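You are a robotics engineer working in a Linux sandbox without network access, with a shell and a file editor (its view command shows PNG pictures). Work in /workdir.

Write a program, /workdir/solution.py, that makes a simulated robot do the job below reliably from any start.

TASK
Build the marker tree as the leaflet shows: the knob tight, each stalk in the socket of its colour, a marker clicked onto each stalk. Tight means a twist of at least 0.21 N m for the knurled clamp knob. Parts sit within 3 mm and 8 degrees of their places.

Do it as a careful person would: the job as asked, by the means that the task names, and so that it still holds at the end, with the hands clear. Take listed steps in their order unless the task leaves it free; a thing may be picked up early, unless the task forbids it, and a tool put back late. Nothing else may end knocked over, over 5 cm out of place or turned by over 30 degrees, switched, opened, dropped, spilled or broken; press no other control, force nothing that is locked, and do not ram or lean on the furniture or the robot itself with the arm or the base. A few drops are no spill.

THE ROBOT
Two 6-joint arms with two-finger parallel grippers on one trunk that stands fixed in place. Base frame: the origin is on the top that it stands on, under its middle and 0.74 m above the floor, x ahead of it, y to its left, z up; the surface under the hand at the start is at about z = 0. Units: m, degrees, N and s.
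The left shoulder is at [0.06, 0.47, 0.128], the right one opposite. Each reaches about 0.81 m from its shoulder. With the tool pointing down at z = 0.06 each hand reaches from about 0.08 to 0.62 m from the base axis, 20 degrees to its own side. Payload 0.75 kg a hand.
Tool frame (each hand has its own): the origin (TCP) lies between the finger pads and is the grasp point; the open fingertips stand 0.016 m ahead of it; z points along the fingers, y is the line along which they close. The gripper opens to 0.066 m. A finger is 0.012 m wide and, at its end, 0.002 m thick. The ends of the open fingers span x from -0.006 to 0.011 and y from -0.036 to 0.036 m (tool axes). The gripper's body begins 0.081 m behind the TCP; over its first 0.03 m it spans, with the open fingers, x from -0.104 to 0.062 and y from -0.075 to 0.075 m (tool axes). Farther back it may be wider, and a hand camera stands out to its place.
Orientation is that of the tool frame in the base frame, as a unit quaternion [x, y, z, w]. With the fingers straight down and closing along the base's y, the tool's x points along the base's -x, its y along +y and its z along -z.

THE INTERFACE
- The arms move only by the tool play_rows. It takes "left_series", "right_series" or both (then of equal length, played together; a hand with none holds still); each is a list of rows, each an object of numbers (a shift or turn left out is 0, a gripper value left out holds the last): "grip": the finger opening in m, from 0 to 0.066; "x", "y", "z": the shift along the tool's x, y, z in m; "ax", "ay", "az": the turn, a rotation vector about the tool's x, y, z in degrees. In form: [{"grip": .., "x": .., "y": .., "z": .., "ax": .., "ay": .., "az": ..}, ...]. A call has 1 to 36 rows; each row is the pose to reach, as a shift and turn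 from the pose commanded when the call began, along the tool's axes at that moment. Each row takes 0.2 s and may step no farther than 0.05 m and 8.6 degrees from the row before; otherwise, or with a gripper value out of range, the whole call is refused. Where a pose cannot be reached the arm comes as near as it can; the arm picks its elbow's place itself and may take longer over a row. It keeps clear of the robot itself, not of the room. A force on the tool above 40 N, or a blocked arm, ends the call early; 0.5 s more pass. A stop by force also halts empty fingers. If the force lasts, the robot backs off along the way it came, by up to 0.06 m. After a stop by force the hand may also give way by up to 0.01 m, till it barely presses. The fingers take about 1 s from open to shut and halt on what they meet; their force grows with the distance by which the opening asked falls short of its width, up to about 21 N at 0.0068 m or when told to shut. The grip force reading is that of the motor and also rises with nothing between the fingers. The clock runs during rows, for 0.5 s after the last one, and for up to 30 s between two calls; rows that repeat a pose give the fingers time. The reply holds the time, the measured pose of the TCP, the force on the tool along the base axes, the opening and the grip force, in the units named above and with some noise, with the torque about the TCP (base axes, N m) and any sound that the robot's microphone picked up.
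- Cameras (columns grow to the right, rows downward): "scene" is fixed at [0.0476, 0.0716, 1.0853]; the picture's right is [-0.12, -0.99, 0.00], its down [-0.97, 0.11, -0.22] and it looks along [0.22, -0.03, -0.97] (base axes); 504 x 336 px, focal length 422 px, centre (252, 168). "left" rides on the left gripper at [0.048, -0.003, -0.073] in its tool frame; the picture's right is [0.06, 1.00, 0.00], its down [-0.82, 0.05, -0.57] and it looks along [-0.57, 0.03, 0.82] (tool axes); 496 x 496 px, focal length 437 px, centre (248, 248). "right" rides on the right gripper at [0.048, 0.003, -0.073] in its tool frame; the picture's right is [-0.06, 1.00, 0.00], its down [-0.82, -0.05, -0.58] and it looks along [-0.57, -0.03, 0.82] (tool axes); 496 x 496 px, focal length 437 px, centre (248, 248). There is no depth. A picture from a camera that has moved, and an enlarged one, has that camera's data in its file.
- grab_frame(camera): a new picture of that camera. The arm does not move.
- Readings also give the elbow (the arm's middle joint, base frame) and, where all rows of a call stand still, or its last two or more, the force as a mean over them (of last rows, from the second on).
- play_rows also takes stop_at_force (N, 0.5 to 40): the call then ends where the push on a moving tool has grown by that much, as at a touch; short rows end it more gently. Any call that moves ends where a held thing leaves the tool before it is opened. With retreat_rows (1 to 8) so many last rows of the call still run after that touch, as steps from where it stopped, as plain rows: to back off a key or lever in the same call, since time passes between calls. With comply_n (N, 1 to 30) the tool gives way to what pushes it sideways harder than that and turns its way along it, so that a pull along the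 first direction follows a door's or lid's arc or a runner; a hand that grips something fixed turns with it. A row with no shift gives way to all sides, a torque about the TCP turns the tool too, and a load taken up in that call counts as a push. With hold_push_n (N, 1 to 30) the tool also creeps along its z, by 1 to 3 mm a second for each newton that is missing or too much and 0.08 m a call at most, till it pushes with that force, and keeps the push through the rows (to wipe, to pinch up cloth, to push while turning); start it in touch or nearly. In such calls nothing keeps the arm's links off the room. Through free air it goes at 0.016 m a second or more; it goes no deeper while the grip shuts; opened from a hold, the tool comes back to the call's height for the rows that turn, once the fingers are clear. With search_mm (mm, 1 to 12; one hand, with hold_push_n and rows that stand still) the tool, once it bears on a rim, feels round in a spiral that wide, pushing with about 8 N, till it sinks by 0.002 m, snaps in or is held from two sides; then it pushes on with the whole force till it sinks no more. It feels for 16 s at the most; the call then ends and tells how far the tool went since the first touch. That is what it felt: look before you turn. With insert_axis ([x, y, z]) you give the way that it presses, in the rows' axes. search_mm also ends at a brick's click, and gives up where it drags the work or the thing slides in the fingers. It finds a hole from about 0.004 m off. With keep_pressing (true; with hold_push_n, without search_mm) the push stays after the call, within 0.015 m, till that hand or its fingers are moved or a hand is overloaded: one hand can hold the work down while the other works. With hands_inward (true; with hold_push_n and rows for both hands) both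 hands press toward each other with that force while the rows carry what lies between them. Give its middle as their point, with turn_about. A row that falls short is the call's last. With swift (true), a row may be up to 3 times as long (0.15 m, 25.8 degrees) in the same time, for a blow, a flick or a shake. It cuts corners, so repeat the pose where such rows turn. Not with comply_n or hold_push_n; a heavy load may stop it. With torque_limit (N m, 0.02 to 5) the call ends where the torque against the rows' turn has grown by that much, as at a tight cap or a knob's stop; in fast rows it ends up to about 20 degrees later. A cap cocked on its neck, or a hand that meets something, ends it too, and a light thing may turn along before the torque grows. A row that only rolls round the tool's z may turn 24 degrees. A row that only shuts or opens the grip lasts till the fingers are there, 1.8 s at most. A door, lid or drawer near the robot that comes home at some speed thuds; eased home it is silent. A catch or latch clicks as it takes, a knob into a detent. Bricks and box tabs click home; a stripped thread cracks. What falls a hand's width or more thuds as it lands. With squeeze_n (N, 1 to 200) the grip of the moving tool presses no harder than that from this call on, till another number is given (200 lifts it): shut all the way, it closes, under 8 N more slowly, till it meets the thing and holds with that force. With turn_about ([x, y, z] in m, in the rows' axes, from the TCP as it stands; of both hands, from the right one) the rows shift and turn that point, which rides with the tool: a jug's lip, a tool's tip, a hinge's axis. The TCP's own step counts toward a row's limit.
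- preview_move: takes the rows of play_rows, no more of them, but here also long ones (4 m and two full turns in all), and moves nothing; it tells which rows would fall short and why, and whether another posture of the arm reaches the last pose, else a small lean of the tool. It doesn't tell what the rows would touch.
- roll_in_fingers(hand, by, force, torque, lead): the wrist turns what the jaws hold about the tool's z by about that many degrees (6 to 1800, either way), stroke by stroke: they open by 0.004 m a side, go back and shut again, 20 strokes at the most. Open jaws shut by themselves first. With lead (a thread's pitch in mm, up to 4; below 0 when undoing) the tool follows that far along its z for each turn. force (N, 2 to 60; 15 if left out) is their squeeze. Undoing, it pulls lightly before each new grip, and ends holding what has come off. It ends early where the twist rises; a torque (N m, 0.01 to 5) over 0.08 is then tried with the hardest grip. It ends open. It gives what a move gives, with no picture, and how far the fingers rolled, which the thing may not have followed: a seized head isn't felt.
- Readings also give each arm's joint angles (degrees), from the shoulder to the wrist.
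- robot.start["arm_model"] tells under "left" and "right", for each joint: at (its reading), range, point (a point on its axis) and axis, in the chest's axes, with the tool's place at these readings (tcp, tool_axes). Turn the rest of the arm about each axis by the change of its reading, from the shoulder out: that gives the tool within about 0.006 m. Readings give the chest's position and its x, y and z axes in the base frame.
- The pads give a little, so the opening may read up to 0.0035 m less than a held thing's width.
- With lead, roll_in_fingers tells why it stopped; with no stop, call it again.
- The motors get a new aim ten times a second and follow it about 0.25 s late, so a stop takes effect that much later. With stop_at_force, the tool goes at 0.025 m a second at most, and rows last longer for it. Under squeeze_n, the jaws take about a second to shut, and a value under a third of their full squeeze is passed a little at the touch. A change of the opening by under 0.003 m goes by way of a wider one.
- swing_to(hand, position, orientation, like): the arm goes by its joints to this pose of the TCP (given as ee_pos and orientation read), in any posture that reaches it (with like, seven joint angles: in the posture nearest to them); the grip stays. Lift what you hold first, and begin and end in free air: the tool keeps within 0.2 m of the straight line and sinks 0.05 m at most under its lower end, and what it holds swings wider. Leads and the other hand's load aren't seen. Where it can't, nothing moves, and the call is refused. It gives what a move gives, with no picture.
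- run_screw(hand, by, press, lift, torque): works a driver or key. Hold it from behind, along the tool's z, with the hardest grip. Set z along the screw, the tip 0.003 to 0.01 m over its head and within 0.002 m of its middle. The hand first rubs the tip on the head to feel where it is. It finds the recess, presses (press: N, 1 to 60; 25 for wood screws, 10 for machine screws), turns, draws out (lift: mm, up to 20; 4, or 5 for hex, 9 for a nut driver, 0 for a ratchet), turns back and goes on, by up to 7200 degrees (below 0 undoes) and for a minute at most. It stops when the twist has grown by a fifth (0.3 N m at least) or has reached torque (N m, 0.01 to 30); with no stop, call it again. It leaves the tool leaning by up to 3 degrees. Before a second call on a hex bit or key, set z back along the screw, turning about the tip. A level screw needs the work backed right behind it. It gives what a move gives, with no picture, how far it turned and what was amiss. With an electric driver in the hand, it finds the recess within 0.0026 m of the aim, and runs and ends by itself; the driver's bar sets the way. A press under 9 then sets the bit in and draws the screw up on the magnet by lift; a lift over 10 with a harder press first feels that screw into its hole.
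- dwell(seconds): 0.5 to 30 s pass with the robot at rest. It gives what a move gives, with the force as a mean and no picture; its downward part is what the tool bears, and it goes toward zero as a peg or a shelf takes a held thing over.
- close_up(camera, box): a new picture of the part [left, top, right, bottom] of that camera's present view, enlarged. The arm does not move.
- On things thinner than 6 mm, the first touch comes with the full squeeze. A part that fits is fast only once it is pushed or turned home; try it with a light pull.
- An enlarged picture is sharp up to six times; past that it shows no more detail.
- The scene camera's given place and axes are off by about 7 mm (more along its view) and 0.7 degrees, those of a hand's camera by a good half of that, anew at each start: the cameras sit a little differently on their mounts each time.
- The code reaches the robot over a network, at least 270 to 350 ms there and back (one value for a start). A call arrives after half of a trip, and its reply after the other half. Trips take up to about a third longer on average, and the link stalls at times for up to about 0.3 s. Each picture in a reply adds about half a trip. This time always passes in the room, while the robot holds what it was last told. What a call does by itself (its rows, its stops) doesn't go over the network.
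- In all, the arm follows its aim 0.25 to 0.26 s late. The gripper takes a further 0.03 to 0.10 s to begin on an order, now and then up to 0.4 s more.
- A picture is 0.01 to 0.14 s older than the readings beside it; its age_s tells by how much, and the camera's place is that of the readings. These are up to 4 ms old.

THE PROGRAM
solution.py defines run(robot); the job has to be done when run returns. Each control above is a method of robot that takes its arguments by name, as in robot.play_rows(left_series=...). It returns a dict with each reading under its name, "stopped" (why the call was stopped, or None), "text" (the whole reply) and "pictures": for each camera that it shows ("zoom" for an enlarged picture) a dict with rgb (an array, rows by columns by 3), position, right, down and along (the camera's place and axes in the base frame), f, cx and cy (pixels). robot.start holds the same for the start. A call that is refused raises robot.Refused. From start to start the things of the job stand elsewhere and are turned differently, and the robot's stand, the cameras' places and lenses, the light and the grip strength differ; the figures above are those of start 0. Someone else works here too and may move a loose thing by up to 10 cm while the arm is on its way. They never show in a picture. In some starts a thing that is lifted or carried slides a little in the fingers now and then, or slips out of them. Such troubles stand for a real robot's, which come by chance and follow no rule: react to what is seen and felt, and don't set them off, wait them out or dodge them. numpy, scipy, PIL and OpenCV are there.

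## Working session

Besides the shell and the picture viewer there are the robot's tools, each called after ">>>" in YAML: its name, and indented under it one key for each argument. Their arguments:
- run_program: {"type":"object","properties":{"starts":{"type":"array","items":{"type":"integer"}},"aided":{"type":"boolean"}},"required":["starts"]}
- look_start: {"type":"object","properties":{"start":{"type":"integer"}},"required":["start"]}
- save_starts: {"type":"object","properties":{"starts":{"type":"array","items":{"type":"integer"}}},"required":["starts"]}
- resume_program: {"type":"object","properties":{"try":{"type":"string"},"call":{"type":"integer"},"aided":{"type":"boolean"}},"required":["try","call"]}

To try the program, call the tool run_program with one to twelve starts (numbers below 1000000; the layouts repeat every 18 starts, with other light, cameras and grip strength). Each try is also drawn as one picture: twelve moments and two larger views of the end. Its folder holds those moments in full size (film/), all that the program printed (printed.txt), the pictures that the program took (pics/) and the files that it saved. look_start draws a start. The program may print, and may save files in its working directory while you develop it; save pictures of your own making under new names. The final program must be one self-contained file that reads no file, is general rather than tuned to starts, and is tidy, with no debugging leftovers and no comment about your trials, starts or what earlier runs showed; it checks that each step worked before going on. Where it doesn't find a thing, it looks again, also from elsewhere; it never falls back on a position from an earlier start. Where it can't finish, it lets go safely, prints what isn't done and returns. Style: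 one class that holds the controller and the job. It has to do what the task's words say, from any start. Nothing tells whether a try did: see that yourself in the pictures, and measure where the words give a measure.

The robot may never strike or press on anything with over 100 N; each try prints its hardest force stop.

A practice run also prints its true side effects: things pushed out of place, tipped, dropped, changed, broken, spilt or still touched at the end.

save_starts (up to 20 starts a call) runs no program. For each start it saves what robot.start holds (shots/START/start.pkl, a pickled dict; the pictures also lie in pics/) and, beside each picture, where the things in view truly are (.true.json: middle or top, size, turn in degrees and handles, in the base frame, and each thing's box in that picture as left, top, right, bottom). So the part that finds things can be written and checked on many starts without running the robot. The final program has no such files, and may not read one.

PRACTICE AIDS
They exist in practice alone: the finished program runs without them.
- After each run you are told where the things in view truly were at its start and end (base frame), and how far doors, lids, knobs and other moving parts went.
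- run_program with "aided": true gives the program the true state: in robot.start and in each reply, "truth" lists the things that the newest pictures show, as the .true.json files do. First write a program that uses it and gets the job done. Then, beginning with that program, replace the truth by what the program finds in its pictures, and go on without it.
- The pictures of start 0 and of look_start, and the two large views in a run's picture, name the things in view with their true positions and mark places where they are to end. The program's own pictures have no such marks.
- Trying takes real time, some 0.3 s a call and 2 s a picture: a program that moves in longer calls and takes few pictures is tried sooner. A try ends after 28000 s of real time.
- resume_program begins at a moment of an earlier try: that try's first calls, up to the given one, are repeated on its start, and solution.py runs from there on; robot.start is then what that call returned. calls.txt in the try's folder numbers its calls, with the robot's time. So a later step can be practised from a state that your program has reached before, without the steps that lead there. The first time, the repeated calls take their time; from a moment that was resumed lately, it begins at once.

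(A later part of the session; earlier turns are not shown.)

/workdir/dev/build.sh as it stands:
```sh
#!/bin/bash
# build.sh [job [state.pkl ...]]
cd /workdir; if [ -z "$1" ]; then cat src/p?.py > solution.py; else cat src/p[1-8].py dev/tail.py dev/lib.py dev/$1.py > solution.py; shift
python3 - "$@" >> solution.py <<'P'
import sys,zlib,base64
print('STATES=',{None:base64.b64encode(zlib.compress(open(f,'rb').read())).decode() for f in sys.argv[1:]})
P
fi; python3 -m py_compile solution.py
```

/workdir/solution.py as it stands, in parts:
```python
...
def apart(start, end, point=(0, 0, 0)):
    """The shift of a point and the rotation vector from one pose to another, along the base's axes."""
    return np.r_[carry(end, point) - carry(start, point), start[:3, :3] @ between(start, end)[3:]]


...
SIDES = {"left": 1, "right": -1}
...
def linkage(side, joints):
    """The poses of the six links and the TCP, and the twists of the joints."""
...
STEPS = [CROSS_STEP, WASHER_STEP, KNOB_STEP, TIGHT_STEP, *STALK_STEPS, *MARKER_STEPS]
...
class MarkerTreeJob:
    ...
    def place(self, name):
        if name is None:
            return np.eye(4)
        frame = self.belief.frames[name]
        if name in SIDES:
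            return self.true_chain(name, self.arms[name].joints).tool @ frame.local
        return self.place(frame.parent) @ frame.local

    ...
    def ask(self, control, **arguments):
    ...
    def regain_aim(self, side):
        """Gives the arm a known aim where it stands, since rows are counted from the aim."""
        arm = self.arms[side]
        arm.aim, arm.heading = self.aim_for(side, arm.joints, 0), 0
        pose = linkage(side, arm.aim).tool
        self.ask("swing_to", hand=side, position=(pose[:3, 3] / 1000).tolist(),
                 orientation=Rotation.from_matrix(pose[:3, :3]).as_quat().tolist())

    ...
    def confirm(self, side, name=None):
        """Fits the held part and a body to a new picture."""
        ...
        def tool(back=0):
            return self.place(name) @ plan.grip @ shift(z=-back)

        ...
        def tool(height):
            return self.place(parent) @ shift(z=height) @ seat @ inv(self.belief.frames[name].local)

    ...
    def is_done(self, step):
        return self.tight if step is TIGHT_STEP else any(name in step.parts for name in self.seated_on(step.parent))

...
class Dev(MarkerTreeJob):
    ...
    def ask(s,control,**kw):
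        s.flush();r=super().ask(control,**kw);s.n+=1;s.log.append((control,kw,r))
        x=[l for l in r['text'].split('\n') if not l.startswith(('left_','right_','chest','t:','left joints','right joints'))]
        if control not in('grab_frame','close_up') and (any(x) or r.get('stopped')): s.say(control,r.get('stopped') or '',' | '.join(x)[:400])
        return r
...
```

>>> run_program:
  starts: [30,26,27,32]
  aided: true

```text
start 30: the program ran to its end; ended at 1712 s after 744 calls; force stops 0; side effects: none; picture: runs/028_start30/film.png
truly, at the start (base frame, m): marker foot middle [0.269, 0.167, 0.038], turned -104.0 degrees; marker cross middle [0.258, 0.382, 0.011], turned 110.0 degrees; thick washer middle [0.388, 0.225, 0.005], turned -131.0 degrees; marker stalk middle [0.273, -0.206, 0.04], turned -90.0 degrees; marker stalk middle [0.273, -0.102, 0.07], turned -90.0 degrees; marker stalk middle [0.273, -0.258, 0.06], turned -90.0 degrees; marker stalk middle [0.273, -0.154, 0.05], turned -90.0 degrees; knurled clamp knob middle [0.105, -0.155, 0.008], turned -129.0 degrees; reflecting marker middle [0.341, -0.043, 0.016], turned 104.0 degrees; reflecting marker middle [0.333, -0.243, 0.016], turned -69.0 degrees; reflecting marker middle [0.31, 0.028, 0.016], turned 123.0 degrees; reflecting marker middle [0.338, -0.127, 0.016], turned 133.0 degrees; leaflet middle [0.535, 0.043, 0.133], turned -88.0 degrees; marker rack middle [0.24, -0.18, 0.01], turned -90.0 degrees; tape measure middle [0.575, -0.425, 0.033], turned -70.0 degrees
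truly, at the end (base frame, m): marker foot middle [0.266, 0.169, 0.038], turned -107.0 degrees; marker cross middle [0.259, 0.167, 0.061], turned 164.0 degrees; thick washer middle [0.266, 0.169, 0.064], turned -16.0 degrees; marker stalk middle [0.185, 0.193, 0.089], turned -166.0 degrees; marker stalk middle [0.249, 0.112, 0.119], turned 85.0 degrees; marker stalk middle [0.335, 0.149, 0.109], turned 104.0 degrees; marker stalk middle [0.281, 0.219, 0.099], turned -1.0 degrees; knurled clamp knob middle [0.266, 0.169, 0.077], turned -174.0 degrees; reflecting marker middle [0.185, 0.193, 0.133], turned 118.0 degrees; reflecting marker middle [0.249, 0.112, 0.193], turned -175.0 degrees; reflecting marker middle [0.281, 0.219, 0.153], turned 152.0 degrees; reflecting marker middle [0.335, 0.149, 0.173], turned 162.0 degrees; front plate middle [0.285, -0.91, 0.019], turned -90.0 degrees; plate rest middle [0.285, -0.91, 0.007], turned -90.0 degrees; tape measure middle [0.575, -0.425, 0.033], turned -70.0 degrees; masking tape middle [0.585, -0.68, 0.013], turned -90.0 degrees
Trouble with the cross on the foot: the cross did not go home.
The knob holds a twist of 0.40 N m.
Trouble with the yellow stalk in its socket: the yellow stalk is not where it was.
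Trouble with the yellow stalk in its socket: the yellow stalk did not go home.
Trouble with the yellow stalk in its socket: the yellow stalk did not go home.
Trouble with the yellow stalk in its socket: the yellow stalk did not go home.
Trouble with the yellow stalk in its socket: the yellow stalk did not go home.
Trouble with the yellow stalk in its socket: the yellow stalk did not go home.
The marker tree is built.

start 26: the program ran to its end; ended at 2011 s after 856 calls; force stops 0; side effects: none; picture: runs/028_start26/film.png
truly, at the start (base frame, m): marker foot middle [0.183, -0.059, 0.038], turned 48.0 degrees; marker cross middle [0.177, 0.216, 0.011], turned -125.0 degrees; thick washer middle [0.419, 0.182, 0.005], turned 97.0 degrees; marker stalk middle [0.322, -0.353, 0.04], turned -87.0 degrees; marker stalk middle [0.317, -0.249, 0.07], turned -87.0 degrees; marker stalk middle [0.325, -0.405, 0.06], turned -87.0 degrees; marker stalk middle [0.32, -0.301, 0.05], turned -87.0 degrees; knurled clamp knob middle [0.416, -0.143, 0.008], turned 173.0 degrees; reflecting marker middle [0.463, -0.252, 0.016], turned 73.0 degrees; reflecting marker middle [0.13, -0.314, 0.016], turned 130.0 degrees; reflecting marker middle [0.319, -0.146, 0.016], turned 149.0 degrees; reflecting marker middle [0.199, -0.28, 0.016], turned -161.0 degrees; marker rack middle [0.289, -0.329, 0.01], turned -87.0 degrees; tape measure middle [0.625, -0.575, 0.033], turned -70.0 degrees; pencil middle [0.645, 0.375, 0.004], turned -78.0 degrees; leaflet middle [0.608, -0.093, 0.133], turned -86.0 degrees
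truly, at the end (base frame, m): marker foot middle [0.182, -0.061, 0.038], turned 49.0 degrees; marker cross middle [0.19, -0.062, 0.061], turned -41.0 degrees; marker stalk middle [0.339, -0.061, 0.007], turned -90.0 degrees; marker stalk middle [0.222, -0.016, 0.119], turned -103.0 degrees; marker stalk middle [0.309, 0.098, 0.007], turned 29.0 degrees; marker stalk middle [0.147, -0.1, 0.099], turned 154.0 degrees; knurled clamp knob middle [0.182, -0.061, 0.077], turned 110.0 degrees; reflecting marker middle [0.463, -0.252, 0.016], turned 73.0 degrees; reflecting marker middle [0.13, -0.314, 0.016], turned 130.0 degrees; reflecting marker middle [0.319, -0.146, 0.016], turned 149.0 degrees; reflecting marker middle [0.199, -0.28, 0.016], turned -161.0 degrees; marker rack middle [0.289, -0.328, 0.01], turned -86.0 degrees
her did not go home.
The knob holds a twist of 0.34 N m.
Trouble with the red stalk in its socket: the cross is not where it was.
Trouble with the red stalk in its socket: the red stalk did not go home.
Trouble with the red stalk in its socket: the cross is not where it was.
Trouble with the red stalk in its socket: the red stalk did not go home.
Trouble with the red stalk in its socket: the red stalk did not go home.
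Trouble with the red stalk in its socket: the cross is not where it was.
Trouble with the red stalk in its socket: the red stalk has to be taken anew.
Trouble with the yellow stalk in its socket: the yellow stalk did not go home.
Trouble with the yellow stalk in its socket: the yellow stalk did not go home.
Trouble with the yellow stalk in its socket: the yellow stalk did not go home.
Trouble with the yellow stalk in its socket: the yellow stalk did not go home.
Trouble with the yellow stalk in its socket: the yellow stalk did not go home.
Trouble with the blue stalk in its socket: the blue stalk did not go home.
Trouble with the blue stalk in its socket: the blue stalk did not go home.
Trouble with the blue stalk in its socket: the blue stalk did not go home.
Trouble with the blue stalk in its socket: the blue stalk is not on its seat.
Trouble with the blue stalk in its socket: the blue stalk did not go home.
Trouble with the blue stalk in its socket: the blue stalk did not go home.
Trouble with the blue stalk in its socket: the blue stalk did not go home.
Trouble with the blue stalk in its socket: the blue stalk did not go home.
Trouble with the blue stalk in its socket: the blue stalk did not go home.
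Trouble with the blue stalk in its socket: the blue stalk did not go home.
Trouble with the blue stalk in its socket: the blue stalk has to be taken anew.
Trouble with the red stalk in its socket: the cross is not where it was.
Trouble with the red stalk in its socket: the red stalk did not go home.
Trouble with the red stalk in its socket: the cross is not where it was.
Trouble with the red stalk in its socket: the red stalk did not go home.
Trouble with the red stalk in its socket: the cross is not where it was.
Trouble with the red stalk in its socket: the red stalk did not go home.
Trouble with the red stalk in its socket: the red stalk has to be taken anew.
Not done: the red stalk in its socket; the blue stalk in its socket; a marker on the red stalk; a marker on the yellow stalk; a marker on the blue stalk; a marker on the green stalk.

start 27: the program ran to its end; ended at 1423 s after 657 calls; force stops 0; side effects: none; picture: runs/028_start27/film.png
truly, at the start (base frame, m): marker foot middle [0.298, 0.161, 0.038], turned 106.0 degrees; marker cross middle [0.184, 0.333, 0.011], turned -2.0 degrees; thick washer middle [0.167, 0.163, 0.005], turned -87.0 degrees; marker stalk middle [0.227, -0.146, 0.04], turned -75.0 degrees; marker stalk middle [0.2, -0.046, 0.07], turned -75.0 degrees; marker stalk middle [0.24, -0.197, 0.06], turned -75.0 degrees; marker stalk middle [0.214, -0.096, 0.05], turned -75.0 degrees; knurled clamp knob middle [0.304, -0.17, 0.008], turned -78.0 degrees; reflecting marker middle [0.295, 0.057, 0.016], turned -88.0 degrees; reflecting marker middle [0.452, -0.243, 0.016], turned -42.0 degrees; reflecting marker middle [0.267, -0.275, 0.016], turned 66.0 degrees; reflecting marker middle [0.22, -0.269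, 0.016], turned -90.0 degrees; leaflet middle [0.518, 0.072, 0.133], turned -91.0 degrees; marker rack middle [0.189, -0.129, 0.01], turned -75.0 degrees; tape measure middle [0.575, -0.425, 0.033], turned -70.0 degrees
truly, at the end (base frame, m): marker foot middle [0.296, 0.164, 0.038], turned 104.0 degrees; marker cross middle [0.301, 0.169, 0.061], turned 12.0 degrees; thick washer middle [0.296, 0.163, 0.064], turned -150.0 degrees; marker stalk middle [0.379, 0.182, 0.089], turned -48.0 degrees; marker stalk middle [0.283, 0.222, 0.119], turned -65.0 degrees; marker stalk middle [0.124, -0.236, 0.007], turned -179.0 degrees; marker stalk middle [0.307, 0.113, 0.099], turned 113.0 degrees; knurled clamp knob middle [0.296, 0.164, 0.077], turned -72.0 degrees; reflecting marker middle [0.295, 0.057, 0.016], turned -88.0 degrees; reflecting marker middle [0.452, -0.243, 0.016], turned -42.0 degrees; reflecting marker middle [0.267, -0.275, 0.016], turned 66.0 degrees; reflecting marker middle [0.199, 0.046, 0.016], turned -30.0 degrees; front plate middle [0.285, -0.91, 0.019], turned -90.0 degrees; plate rest middle [0.285, -0.91, 0.007], turned -90.0 degrees; tape measure middle [0.575, -0.425, 0.033], turned -70.0 degrees; masking tape middle [0.585, -0.68, 0.013], turned -90.0 degrees
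The knob holds a twist of 0.33 N m.
Trouble with the red stalk in its socket: the red stalk is not where it was.
Trouble with the red stalk in its socket: a straight move leads out of reach.
Trouble with the yellow stalk in its socket: the yellow stalk did not go home.
Trouble with the blue stalk in its socket: the blue stalk did not go home.
Trouble with the blue stalk in its socket: the blue stalk did not go home.
Trouble with the blue stalk in its socket: the blue stalk did not go home.
Trouble with the blue stalk in its socket: the blue stalk did not go home.
Trouble with the blue stalk in its socket: the blue stalk did not go home.
Trouble with the blue stalk in its socket: the blue stalk did not go home.
Trouble with the blue stalk in its socket: the blue stalk has to be taken anew.
Trouble with the blue stalk in its socket: the blue stalk did not go home.
Trouble with the blue stalk in its socket: the blue stalk did not go home.
Trouble with the blue stalk in its socket: the blue stalk did not go home.
Trouble with the blue stalk in its socket: the blue stalk did not go home.
Trouble with the blue stalk in its socket: the blue stalk did not go home.
Trouble with the blue stalk in its socket: the blue stalk did not go home.
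Trouble with the blue stalk in its socket: the blue stalk has to be taken anew.
Not done: the blue stalk in its socket; a marker on the red stalk; a marker on the yellow stalk; a marker on the blue stalk; a marker on the green stalk.

start 32: the program ran to its end; ended at 1340 s after 600 calls; force stops 0; side effects: none; picture: runs/028_start32/film.png
truly, at the start (base frame, m): marker foot middle [0.236, -0.066, 0.038], turned -144.0 degrees; marker cross middle [0.305, 0.213, 0.011], turned -126.0 degrees; thick washer middle [0.351, -0.223, 0.005], turned -119.0 degrees; marker stalk middle [0.268, -0.329, 0.04], turned -78.0 degrees; marker stalk middle [0.246, -0.228, 0.07], turned -78.0 degrees; marker stalk middle [0.278, -0.38, 0.06], turned -78.0 degrees; marker stalk middle [0.257, -0.278, 0.05], turned -78.0 degrees; knurled clamp knob middle [0.46, -0.44, 0.008], turned 45.0 degrees; reflecting marker middle [0.468, -0.077, 0.016], turned 133.0 degrees; reflecting marker middle [0.421, 0.036, 0.016], turned 146.0 degrees; reflecting marker middle [0.466, -0.275, 0.016], turned 148.0 degrees; reflecting marker middle [0.405, -0.149, 0.016], turned -101.0 degrees; marker rack middle [0.231, -0.311, 0.01], turned -78.0 degrees; leaflet middle [0.605, -0.065, 0.133], turned -89.0 degrees; tape measure middle [0.625, -0.525, 0.033], turned -70.0 degrees
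truly, at the end (base frame, m): marker foot middle [0.235, -0.07, 0.038], turned -148.0 degrees; marker cross middle [0.241, -0.074, 0.061], turned -59.0 degrees; marker stalk middle [0.278, -0.143, 0.089], turned -89.0 degrees; marker stalk middle [0.286, -0.039, 0.119], turned 51.0 degrees; marker stalk middle [0.197, -0.008, 0.109], turned -42.0 degrees; marker stalk middle [0.19, -0.097, 0.099], turned -26.0 degrees; knurled clamp knob middle [0.235, -0.07, 0.077], turned 50.0 degrees; reflecting marker middle [0.19, -0.097, 0.153], turned -151.0 degrees; reflecting marker middle [0.286, -0.039, 0.193], turned 170.0 degrees; reflecting marker middle [0.278, -0.143, 0.133], turned -151.0 degrees; reflecting marker middle [0.197, -0.008, 0.173], turned -115.0 degrees; marker rack middle [0.235, -0.309, 0.01], turned -78.0 degrees
The knob holds a twist of 0.37 N m.
Trouble with the green stalk in its socket: the green stalk sits too high or askew.
The marker tree is built.
```

```bash
cd /workdir; for s in 27 26; do echo == $s; grep -E "FORCED|FAIL|PLAN|LINED|LOWERED|SEAT" runs/028_start$s/dev.txt | sed -n '/FORCED/,$p' | sed -E 's/^\[([0-9]+) t[0-9]+ r[0-9]+\]/\1/; s/ +/ /g' | cut -c1-100 | head -62; done
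```

```text
== 27
248 FORCED relay the red stalk in its socket
259 PLAN red right 9.8 tilt 55 [ 228.1 -150.1 6.8]
266 FAIL the red stalk is not where it was
268 PLAN red left 6.1 tilt 15 [ 228. -145.7 6.1]
280 FAIL a straight move leads out of reach
291 LINED True [-0.5 0.9 16.7 0.6 -0. 0.1] open 13.7 lead 2.0
297 LOWERED [ 1.3 -0.6 -0.1 0.2 -0.7 -0.1] open 13.7 [-0.6, 2.5, 12.9]
301 SEAT red [-0. 0.4 -0.9 0.3 1.1 -0. ]
301 FORCED relay the yellow stalk in its socket
312 PLAN yellow right 8.3 tilt 55 [217.4 -98.3 5.9]
333 LINED True [-0.4 -0.6 6.5 -0.3 0.4 -0.2] open 13.7 lead 2.3
335 LOWERED [-0.3 -0.9 6.3 -0. 0.4 0.1] open 13.6 [3.1, -0.9, 16.5]
338 PLAN yellow right 7.5 tilt 55 [ 327.3 -201.7 7.4]
357 LINED True [ 0.5 0.3 19.1 0.3 0. -0.1] open 13.7 lead 1.8
360 LOWERED [ 0.2 1.2 14.8 1.1 0.4 -0.2] open 13.7 [0.2, -4.1, 8.0]
361 FAIL the yellow stalk did not go home
370 LINED True [ 0. -1.5 16.9 -1.3 -0.3 0.2] open 13.7 lead 1.2
376 LOWERED [ 1.4 0.2 0.7 -0.2 -0.3 -0.3] open 13.7 [-2.6, 1.4, 7.6]
380 SEAT yellow [-0.3 -0.1 0.3 1.4 -0.3 0. ]
380 FORCED relay the blue stalk in its socket
392 PLAN blue right 8.3 tilt 55 [ 242.2 -199.6 5.8]
414 LINED True [ 0.2 0.9 6.1 0.4 -0.1 -0.5] open 13.6 lead 3.9
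416 LOWERED [ 0.1 0.8 6. 0.5 -0.1 -0.4] open 13.7 [5.2, 1.1, 17.9]
419 PLAN blue right 7.6 tilt 55 [ 328.6 -194.1 7.4]
438 LINED True [ 0.1 0.7 16.7 0.2 0.3 -0.2] open 13.7 lead 2.0
440 LOWERED [ 0.8 1.7 16.2 0.8 -0.3 -0.2] open 13.7 [-3.2, -2.6, 7.5]
441 FAIL the blue stalk did not go home
450 LINED True [-0.6 -0.3 19.1 -0.1 0.1 0.1] open 13.7 lead 1.3
452 LOWERED [-0.5 0.8 16.9 0.6 0.1 0.1] open 13.7 [0.7, -3.4, 6.9]
453 FAIL the blue stalk did not go home
463 LINED True [-1.8 -1.2 16.5 -0.2 0.6 -0.4] open 13.7 lead 0.7
465 LOWERED [-1.4 0.1 15. 0.2 0.1 1.7] open 13.7 [-2.2, -4.3, 6.5]
466 FAIL the blue stalk did not go home
477 LINED True [ 0.1 0.9 18.7 0.1 0.7 -0.6] open 13.7 lead 0.8
479 LOWERED [-1.8 2.8 18. 0.8 0.2 -2.1] open 13.7 [-1.3, -5.1, 6.6]
480 FAIL the blue stalk did not go home
489 LINED True [ 0.8 -0.2 19.3 -0.4 -0.2 -0.4] open 13.7 lead 1.6
491 LOWERED [ 2.3 2. 17. 0.1 -0.8 2.8] open 13.7 [-0.6, -6.8, 5.2]
492 FAIL the blue stalk did not go home
502 LINED True [-0.1 0. 18.4 0.4 0.1 -0. ] open 13.7 lead 0.8
504 LOWERED [-0.4 -0.3 17.7 1.2 0.2 -3. ] open 13.7 [0.2, -5.2, 7.3]
505 FAIL the blue stalk did not go home
514 LINED True [-0.2 0.4 5.7 -0. -0.2 0.3] open 13.7 lead 2.4
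518 LOWERED [-0.9 -0.4 -0.7 -0.2 -0.2 0.3] open 13.7 [-1.2, -1.9, 24.9]
521 FAIL the blue stalk has to be taken anew
523 PLAN green left 5.5 tilt 25 [204.2 -47.7 6.4]
544 LINED True [-1.5 0.5 16.3 0.8 -0.2 -1.8] open 13.7 lead 1.9
550 LOWERED [ 1.5 -1.2 -0.2 0.3 -1.1 -2. ] open 13.7 [-4.1, 6.3, 17.9]
554 SEAT green [-0.2 0.1 -0.3 -0. -0.1 -0. ]
554 PLAN blue right 7.5 tilt 55 [ 119.2 -291.7 7.2]
573 LINED True [-0.4 -0.7 17.8 -0.2 0.4 -0.1] open 13.7 lead 2.9
575 LOWERED [-1.2 0.5 15.3 0.1 0. -0.1] open 13.7 [-1.3, -3.3, 6.0]
576 FAIL the blue stalk did not go home
588 LINED True [ 0.2 0.1 17.7 0. 0.5 -0.2] open 13.7 lead 1.3
590 LOWERED [-0.4 1.3 17.5 0.8 0.9 -0.3] open 13.7 [-0.5, -3.9, 7.2]
591 FAIL the blue stalk did not go home
600 LINED True [-0.3 -0.6 17.4 -0. -0.3 0. ] open 13.7 lead 3.1
602 LOWERED [ 2.4 1.9 17.2 0.7 -0.9 2. ] open 13.7 [-0.3, -2.7, 5.9]
603 FAIL the blue stalk did not go home
612 LINED True [-0.5 0. 18.3 -0.2 0.4 -0. ] open 13.7 lead 2.2
614 LOWERED [-1.8 1.7 17.8 0.6 0.5 -1.9] open 13.7 [-0.1, -3.0, 6.6]
615 FAIL the blue stalk did not go home
== 26
189 FORCED relay the red stalk in its socket
201 PLAN red right 13.3 tilt 55 [ 321.9 -352.8 6.7]
221 LINED True [ 0.4 0.2 4.6 -0.1 -0.5 0.5] open 13.6 lead 4.2
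223 LOWERED [ 0.3 -0.3 4.5 0.3 -0.5 0.9] open 13.6 [4.3, 4.4, 9.4]
226 PLAN red right 8.8 tilt 65 [271.2 -0.9 7.4]
240 FAIL the cross is not where it was
262 LINED True [ 0.2 0.3 17.7 0.3 0.1 -0.2] open 13.6 lead 0.9
264 LOWERED [ 2.1 2.6 17.5 0.9 -1. 0.1] open 13.6 [-3.1, -2.1, 12.3]
265 FAIL the red stalk did not go home
270 FAIL the cross is not where it was
292 LINED True [ 0.2 0.4 19.8 -0.2 0. -0.1] open 13.6 lead 1.2
294 LOWERED [ 0. 3.8 17.5 1. -0.4 -2. ] open 13.6 [-0.3, -2.3, 10.4]
295 FAIL the red stalk did not go home
308 LINED True [-0. 0.1 17.4 -0.1 -0.2 0.1] open 13.6 lead 1.1
310 LOWERED [ 1.8 4.5 17.4 0.9 -1.2 3.3] open 13.6 [-2.1, -4.3, 14.0]
311 FAIL the red stalk did not go home
316 FAIL the cross is not where it was
337 LINED True [-0. -2. 2.5 -0.7 0.3 -0. ] open 13.6 lead 6.3
340 LOWERED [ 1.1 0.3 0.3 0.1 0.3 -0.1] open 13.6 [-1.8, -1.5, 7.5]
343 FAIL the red stalk has to be taken anew
345 FORCED relay the yellow stalk in its socket
356 PLAN yellow right 10.2 tilt 55 [ 320. -300.3 6.8]
377 LINED True [ 0. 0.8 6.1 0.4 0.4 -0.1] open 13.6 lead 5.0
379 LOWERED [ 0.2 1.2 6. 0.5 0.2 -0.3] open 13.6 [7.0, 3.2, 13.8]
381 PLAN yellow right 9.5 tilt 65 [267.4 1.6 7.5]
402 LINED True [-0.4 -0.8 18.9 -0.8 0.5 0.1] open 13.6 lead 4.1
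405 LOWERED [-0.4 -0.2 14.6 -0.3 -0.2 0.2] open 13.6 [-2.5, -4.2, 15.7]
406 FAIL the yellow stalk did not go home
416 LINED True [ 0.1 0.3 19.8 -0.5 1. -0.6] open 13.6 lead 2.0
418 LOWERED [-0. 0.6 17.7 0. 1.2 -0.4] open 13.6 [0.0, -5.6, 12.7]
419 FAIL the yellow stalk did not go home
431 LINED True [-0.6 -0.4 16.8 -0.2 -0. 0. ] open 13.6 lead 0.8
433 LOWERED [ 0.8 0.3 15.3 0.8 -1.1 2. ] open 13.6 [-3.1, -5.1, 14.2]
434 FAIL the yellow stalk did not go home
444 LINED True [-0.3 -0.8 18. -0.2 0.2 -0.1] open 13.6 lead 2.1
447 LOWERED [ 0.3 -0.1 14.4 0.1 -0.9 -2.3] open 13.6 [-1.1, -3.3, 14.5]
448 FAIL the yellow stalk did not go home
459 LINED True [ 0.8 0.4 18.5 0.5 -0.5 0.4] open 13.6 lead 2.9
461 LOWERED [ 1.9 2.2 17.1 1.4 -0.3 3.3] open 13.6 [0.6, -1.7, 12.7]
462 FAIL the yellow stalk did not go home
473 LINED True [-0. -1.6 16.9 -0.2 0.4 -0.8] open 13.6 lead 1.5
479 LOWERED [ 0.7 -0.6 -0.2 0.6 -0.5 -3.9] open 13.6 [-2.1, -2.8, 12.7]
483 SEAT yellow [ 0. -0. 0.3 0.8 -0.8 0. ]
483 FORCED relay the blue stalk in its socket
495 PLAN blue right 9.5 tilt 65 [ 326.2 -404.7 6.9]
520 LINED False [-0.5 -0.2 7. 0.2 0.1 0.2] open 13.3 lead 11.1
523 PLAN blue left 9.6 tilt 65 [267.5 -3.4 7.4]
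544 LINED True [ 0.1 -0.5 18.7 0.2 -0.2 -0.4] open 13.6 lead 2.2
546 LOWERED [ 0.7 -1.6 18.4 -1. 0.2 -0.3] open 13.6 [-1.9, 4.5, 11.0]
547 FAIL the blue stalk did not go home
556 LINED True [ 0. 0. 19.9 0.1 0.1 0.4] open 13.6 lead 1.3
558 LOWERED [-0.5 -1.4 17.7 -0.9 0.6 0.5] open 13.6 [-1.1, 5.1, 10.9]
559 FAIL the blue stalk did not go home
568 LINED True [ 0.2 0.8 18.1 0.4 -0.2 0.2] open 13.6 lead 2.1
570 LOWERED [ 1.5 -1.4 17.4 -0.7 0.2 2.3] open 13.6 [-1.5, 3.4, 9.1]
571 FAIL the blue stalk did not go home
580 LINED True [-0. 0.4 19.5 -0. 0. -0.3] open 13.6 lead 1.4
586 LOWERED [-8.1 -0.6 1.6 -1.2 0.7 -3.2] open 13.6 [-3.0, 2.7, 10.6]
598 SEAT blue None
598 FAIL the blue stalk is not on its seat
600 PLAN green right 6.0 tilt 25 [ 319.2 -247.7 6.7]
619 LINED True [-0.1 -0.4 18.5 0.3 -0. -0.1] open 13.6 lead 2.8
```

```bash
cd /workdir; export OMP_NUM_THREADS=1 OPENBLAS_NUM_THREADS=1 PYTHONPATH=$PYTHONPATH:/workdir/dev; python3 - <<'P'
import cv2,numpy as np
ims=[]
for r,n in(('028_start27',441),('028_start27',453),('028_start27',505),('028_start26',265),('028_start26',419),('028_start26',559)):
    im=cv2.imread(f'runs/{r}/o{n}.jpg')[0:600,200:800].copy();cv2.putText(im,f'{r[-2:]} {n}',(5,20),0,.7,(0,255,255),2);ims.append(im)
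cv2.imwrite('v/m.png',np.vstack([np.hstack(ims[:3]),np.hstack(ims[3:])]))
P
```

```text
(no output)
```

View /workdir/v/m.png

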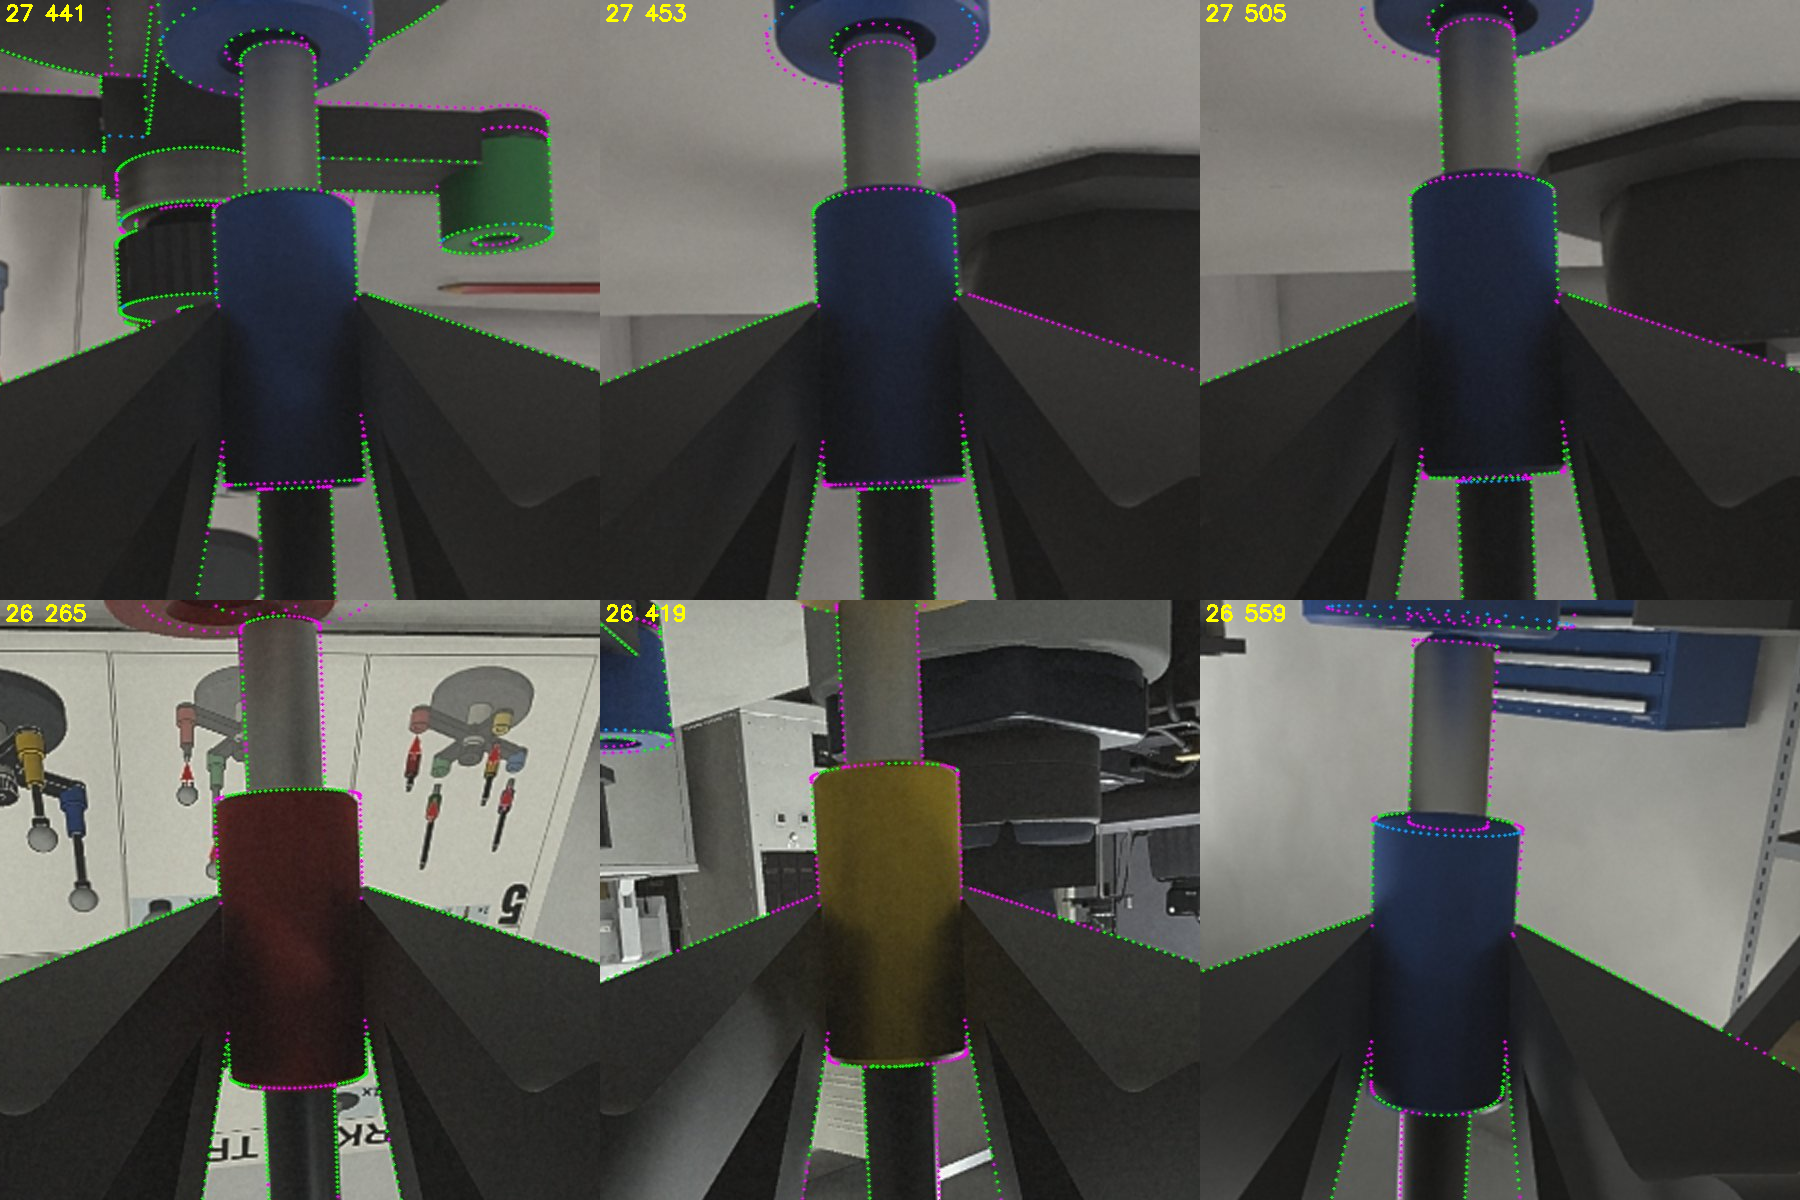

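```bash
cd /workdir; grep -l search_mm dev/*.py dev/src_*/* runs/*/calls.txt runs/*/*.py 2>/dev/null | head; grep -h search_mm dev/*.py | head -5 | cut -c1-220; grep -h -i "felt\|spiral\|sank\|sunk" runs/0[01]*/dev.txt runs/0[01]*/printed.txt 2>/dev/null | cut -c1-330 | head -12; ls runs/028_start27 | grep -v "^[os][0-9]" | tr '\n' ' '; sed -n '440,442p' runs/028_start27/calls.txt | cut -c1-200; cat dev/j4.py | head -20 | cut -c1-200
```

```text
calls.txt dev.txt film film.png log.pkl m_031.pkl m_101.pkl m_131.pkl m_199.pkl m_248.pkl m_268.pkl m_282.pkl m_301.pkl m_363.pkl m_380.pkl m_443.pkl m_455.pkl m_468.pkl m_482.pkl m_494.pkl m_507.pkl m_523.pkl m_554.pkl m_578.pkl m_593.pkl m_605.pkl m_617.pkl m_629.pkl m_641.pkl moves.pkl pics printed.txt solution.py 440 937.2 s play_rows
441 937.5 s grab_frame
442 940.9 s play_rows
def job(d):
    d.glide('right',shift(z=60)@d.place('right'))
    d.go_to('right',shift(330,-130,200)@pointing_down(90))
    P=d.place('red');tgt=carry(P,25*Z)
    for head,tilt in ((-60,55),(-100,50)):
        eye=camera_mount('left');sight=carry(eye,170*unit(Z-0.2*Y))
        pose=shift(*tgt)@pointing_down(head,tilt)@shift(*-sight)
        d.say(d.readings_for('left',pose))
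        j=d.readings_for('left',pose)
        if j is None: continue
        d.follow('left',[READY,j] if head==-60 else [j]);v=d.look('left',['red']);d.enlarged('left',tgt,240);d.enlarged('left',carry(d.place('red'),8*Z),90)
    d.park('left')
    d.mark('side')
    d.look_at('left',carry(d.place('leaflet'),(-100,150,0)),330,pointing_down(0,30),['leaflet'])
    d.look_at('left',carry(d.place('leaflet'),(0,150,0)),330,pointing_down(-30,30),['leaflet'])
```

```bash
cd /workdir; cat > dev/jsearch.py <<'P'
def job(d):
    side=next(s for s in SIDES if d.arms[s].held);name=d.arms[side].held
    step=next(s for s in STEPS if name in s.parts and not d.is_done(s))
    miss=lambda:apart(d.place(step.parent)@step.seat,d.place(name))[:5]
    print('before',miss(),d.reply[side+'_force'])
    d.regain_aim(side);print('eased',miss(),d.reply[side+'_force'])
    axis=-linkage(side,d.arms[side].aim).tool[2,:3]
    t=d.reply['t']
    r=d.ask('play_rows',**{side+'_series':[{}]*3},hold_push_n=6,search_mm=5,insert_axis=axis.tolist())
    print('%.1f s'%(r['t']-t),r['stopped'],[l for l in r['text'].split('\n') if not l.startswith(('left','right','chest'))],[k for k in r if not k.startswith(('left','right','chest'))])
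    print('after',miss(),d.reply[side+'_force']);d.arms[side].aim=None
    d.confirm(side,step.parent);print('seen',miss(),d.place('foot')[:3,3])
P
dev/build.sh jsearch runs/028_start27/s441.pkl; tail -c 100 solution.py
```

```text
F/mTqwT3K2jMfxNkGfUEozgcCnH8S4XOlOPwf8KAzeclUp78XxLkfWRd4JKS4C4LJ6033/PtbWVKfpA61F8x9oyv/B/y8XCs='}
```

>>> resume_program:
  try: "028_start27"
  call: 441
  aided: true

```text
start 27: the program ran to its end; ended at 958 s after 3 calls; force stops 0; side effects: mt blue is still touched; picture: runs/029_start27/film.png
truly, at the start (base frame, m): marker foot middle [0.298, 0.161, 0.038], turned 106.0 degrees; marker cross middle [0.184, 0.333, 0.011], turned -2.0 degrees; thick washer middle [0.167, 0.163, 0.005], turned -87.0 degrees; marker stalk middle [0.227, -0.146, 0.04], turned -75.0 degrees; marker stalk middle [0.2, -0.046, 0.07], turned -75.0 degrees; marker stalk middle [0.24, -0.197, 0.06], turned -75.0 degrees; marker stalk middle [0.214, -0.096, 0.05], turned -75.0 degrees; knurled clamp knob middle [0.304, -0.17, 0.008], turned -78.0 degrees; reflecting marker middle [0.295, 0.057, 0.016], turned -88.0 degrees; reflecting marker middle [0.452, -0.243, 0.016], turned -42.0 degrees; reflecting marker middle [0.267, -0.275, 0.016], turned 66.0 degrees; reflecting marker middle [0.22, -0.269, 0.016], turned -90.0 degrees; leaflet middle [0.518, 0.072, 0.133], turned -91.0 degrees; marker rack middle [0.189, -0.129, 0.01], turned -75.0 degrees; tape measure middle [0.575, -0.425, 0.033], turned -70.0 degrees
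truly, at the end (base frame, m): marker foot middle [0.296, 0.164, 0.038], turned 104.0 degrees; marker cross middle [0.301, 0.169, 0.061], turned 13.0 degrees; thick washer middle [0.296, 0.163, 0.064], turned -150.0 degrees; marker stalk middle [0.379, 0.182, 0.089], turned -48.0 degrees; marker stalk middle [0.202, -0.046, 0.07], turned -75.0 degrees; marker stalk middle [0.227, 0.156, 0.126], turned 83.0 degrees; marker stalk middle [0.307, 0.113, 0.099], turned 114.0 degrees; knurled clamp knob middle [0.296, 0.164, 0.077], turned -72.0 degrees; reflecting marker middle [0.295, 0.057, 0.016], turned -88.0 degrees; reflecting marker middle [0.267, -0.275, 0.016], turned 66.0 degrees; reflecting marker middle [0.199, 0.046, 0.016], turned -30.0 degrees; marker rack middle [0.191, -0.13, 0.01], turned -75.0 degrees; leaflet middle [0.518, 0.072, 0.133], turned -91.0 degrees
before [ 0.8  1.6 15.9 -0.1 -1.1] [-2.6, -2.8, 7.0]
eased [ 2.   2.2 17.6 -0.8 -1.5] [0.3, -5.3, -2.0]
18.4 s None ['t: 957.1', 'the right tool went since the first touch: [0.0015, 0.0051, -0.0001]'] ['stopped', 'text', 't', 'the right tool went since the first touch', 'truth', 'pictures']
after [ 5.5 11.1 17.4 -1.4 -4.1] [0.4, 0.2, 8.2]
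seen [ 5.4 11.  17.3 -1.4 -4.1] [302.3 161.7   1.5]
```

```bash
cd /workdir && ls && wc -l src/*.py && cat dev/build.sh && ls runs 2>/dev/null | tail -20
```

```text
__pycache__
dev
pics
runs
shots
solution.py
src
start0
v
   485 src/p1.py
   489 src/p2.py
   292 src/p3.py
   210 src/p4.py
   235 src/p5.py
   227 src/p6.py
     3 src/p9.py
  1941 total
#!/bin/bash
# build.sh [job [state.pkl ...]]
cd /workdir; if [ -z "$1" ]; then cat src/p?.py > solution.py; else cat src/p[1-8].py dev/tail.py dev/lib.py dev/$1.py > solution.py; shift
python3 - "$@" >> solution.py <<'P'
import sys,zlib,base64
print('STATES=',{None:base64.b64encode(zlib.compress(open(f,'rb').read())).decode() for f in sys.argv[1:]})
P
fi; python3 -m py_compile solution.py
024_start44
024_start46
024_start50
027_start200
027_start201
027_start202
027_start203
027_start204
027_start205
027_start206
027_start207
027_start208
027_start209
027_start210
027_start211
028_start26
028_start27
028_start30
028_start32
029_start27
```

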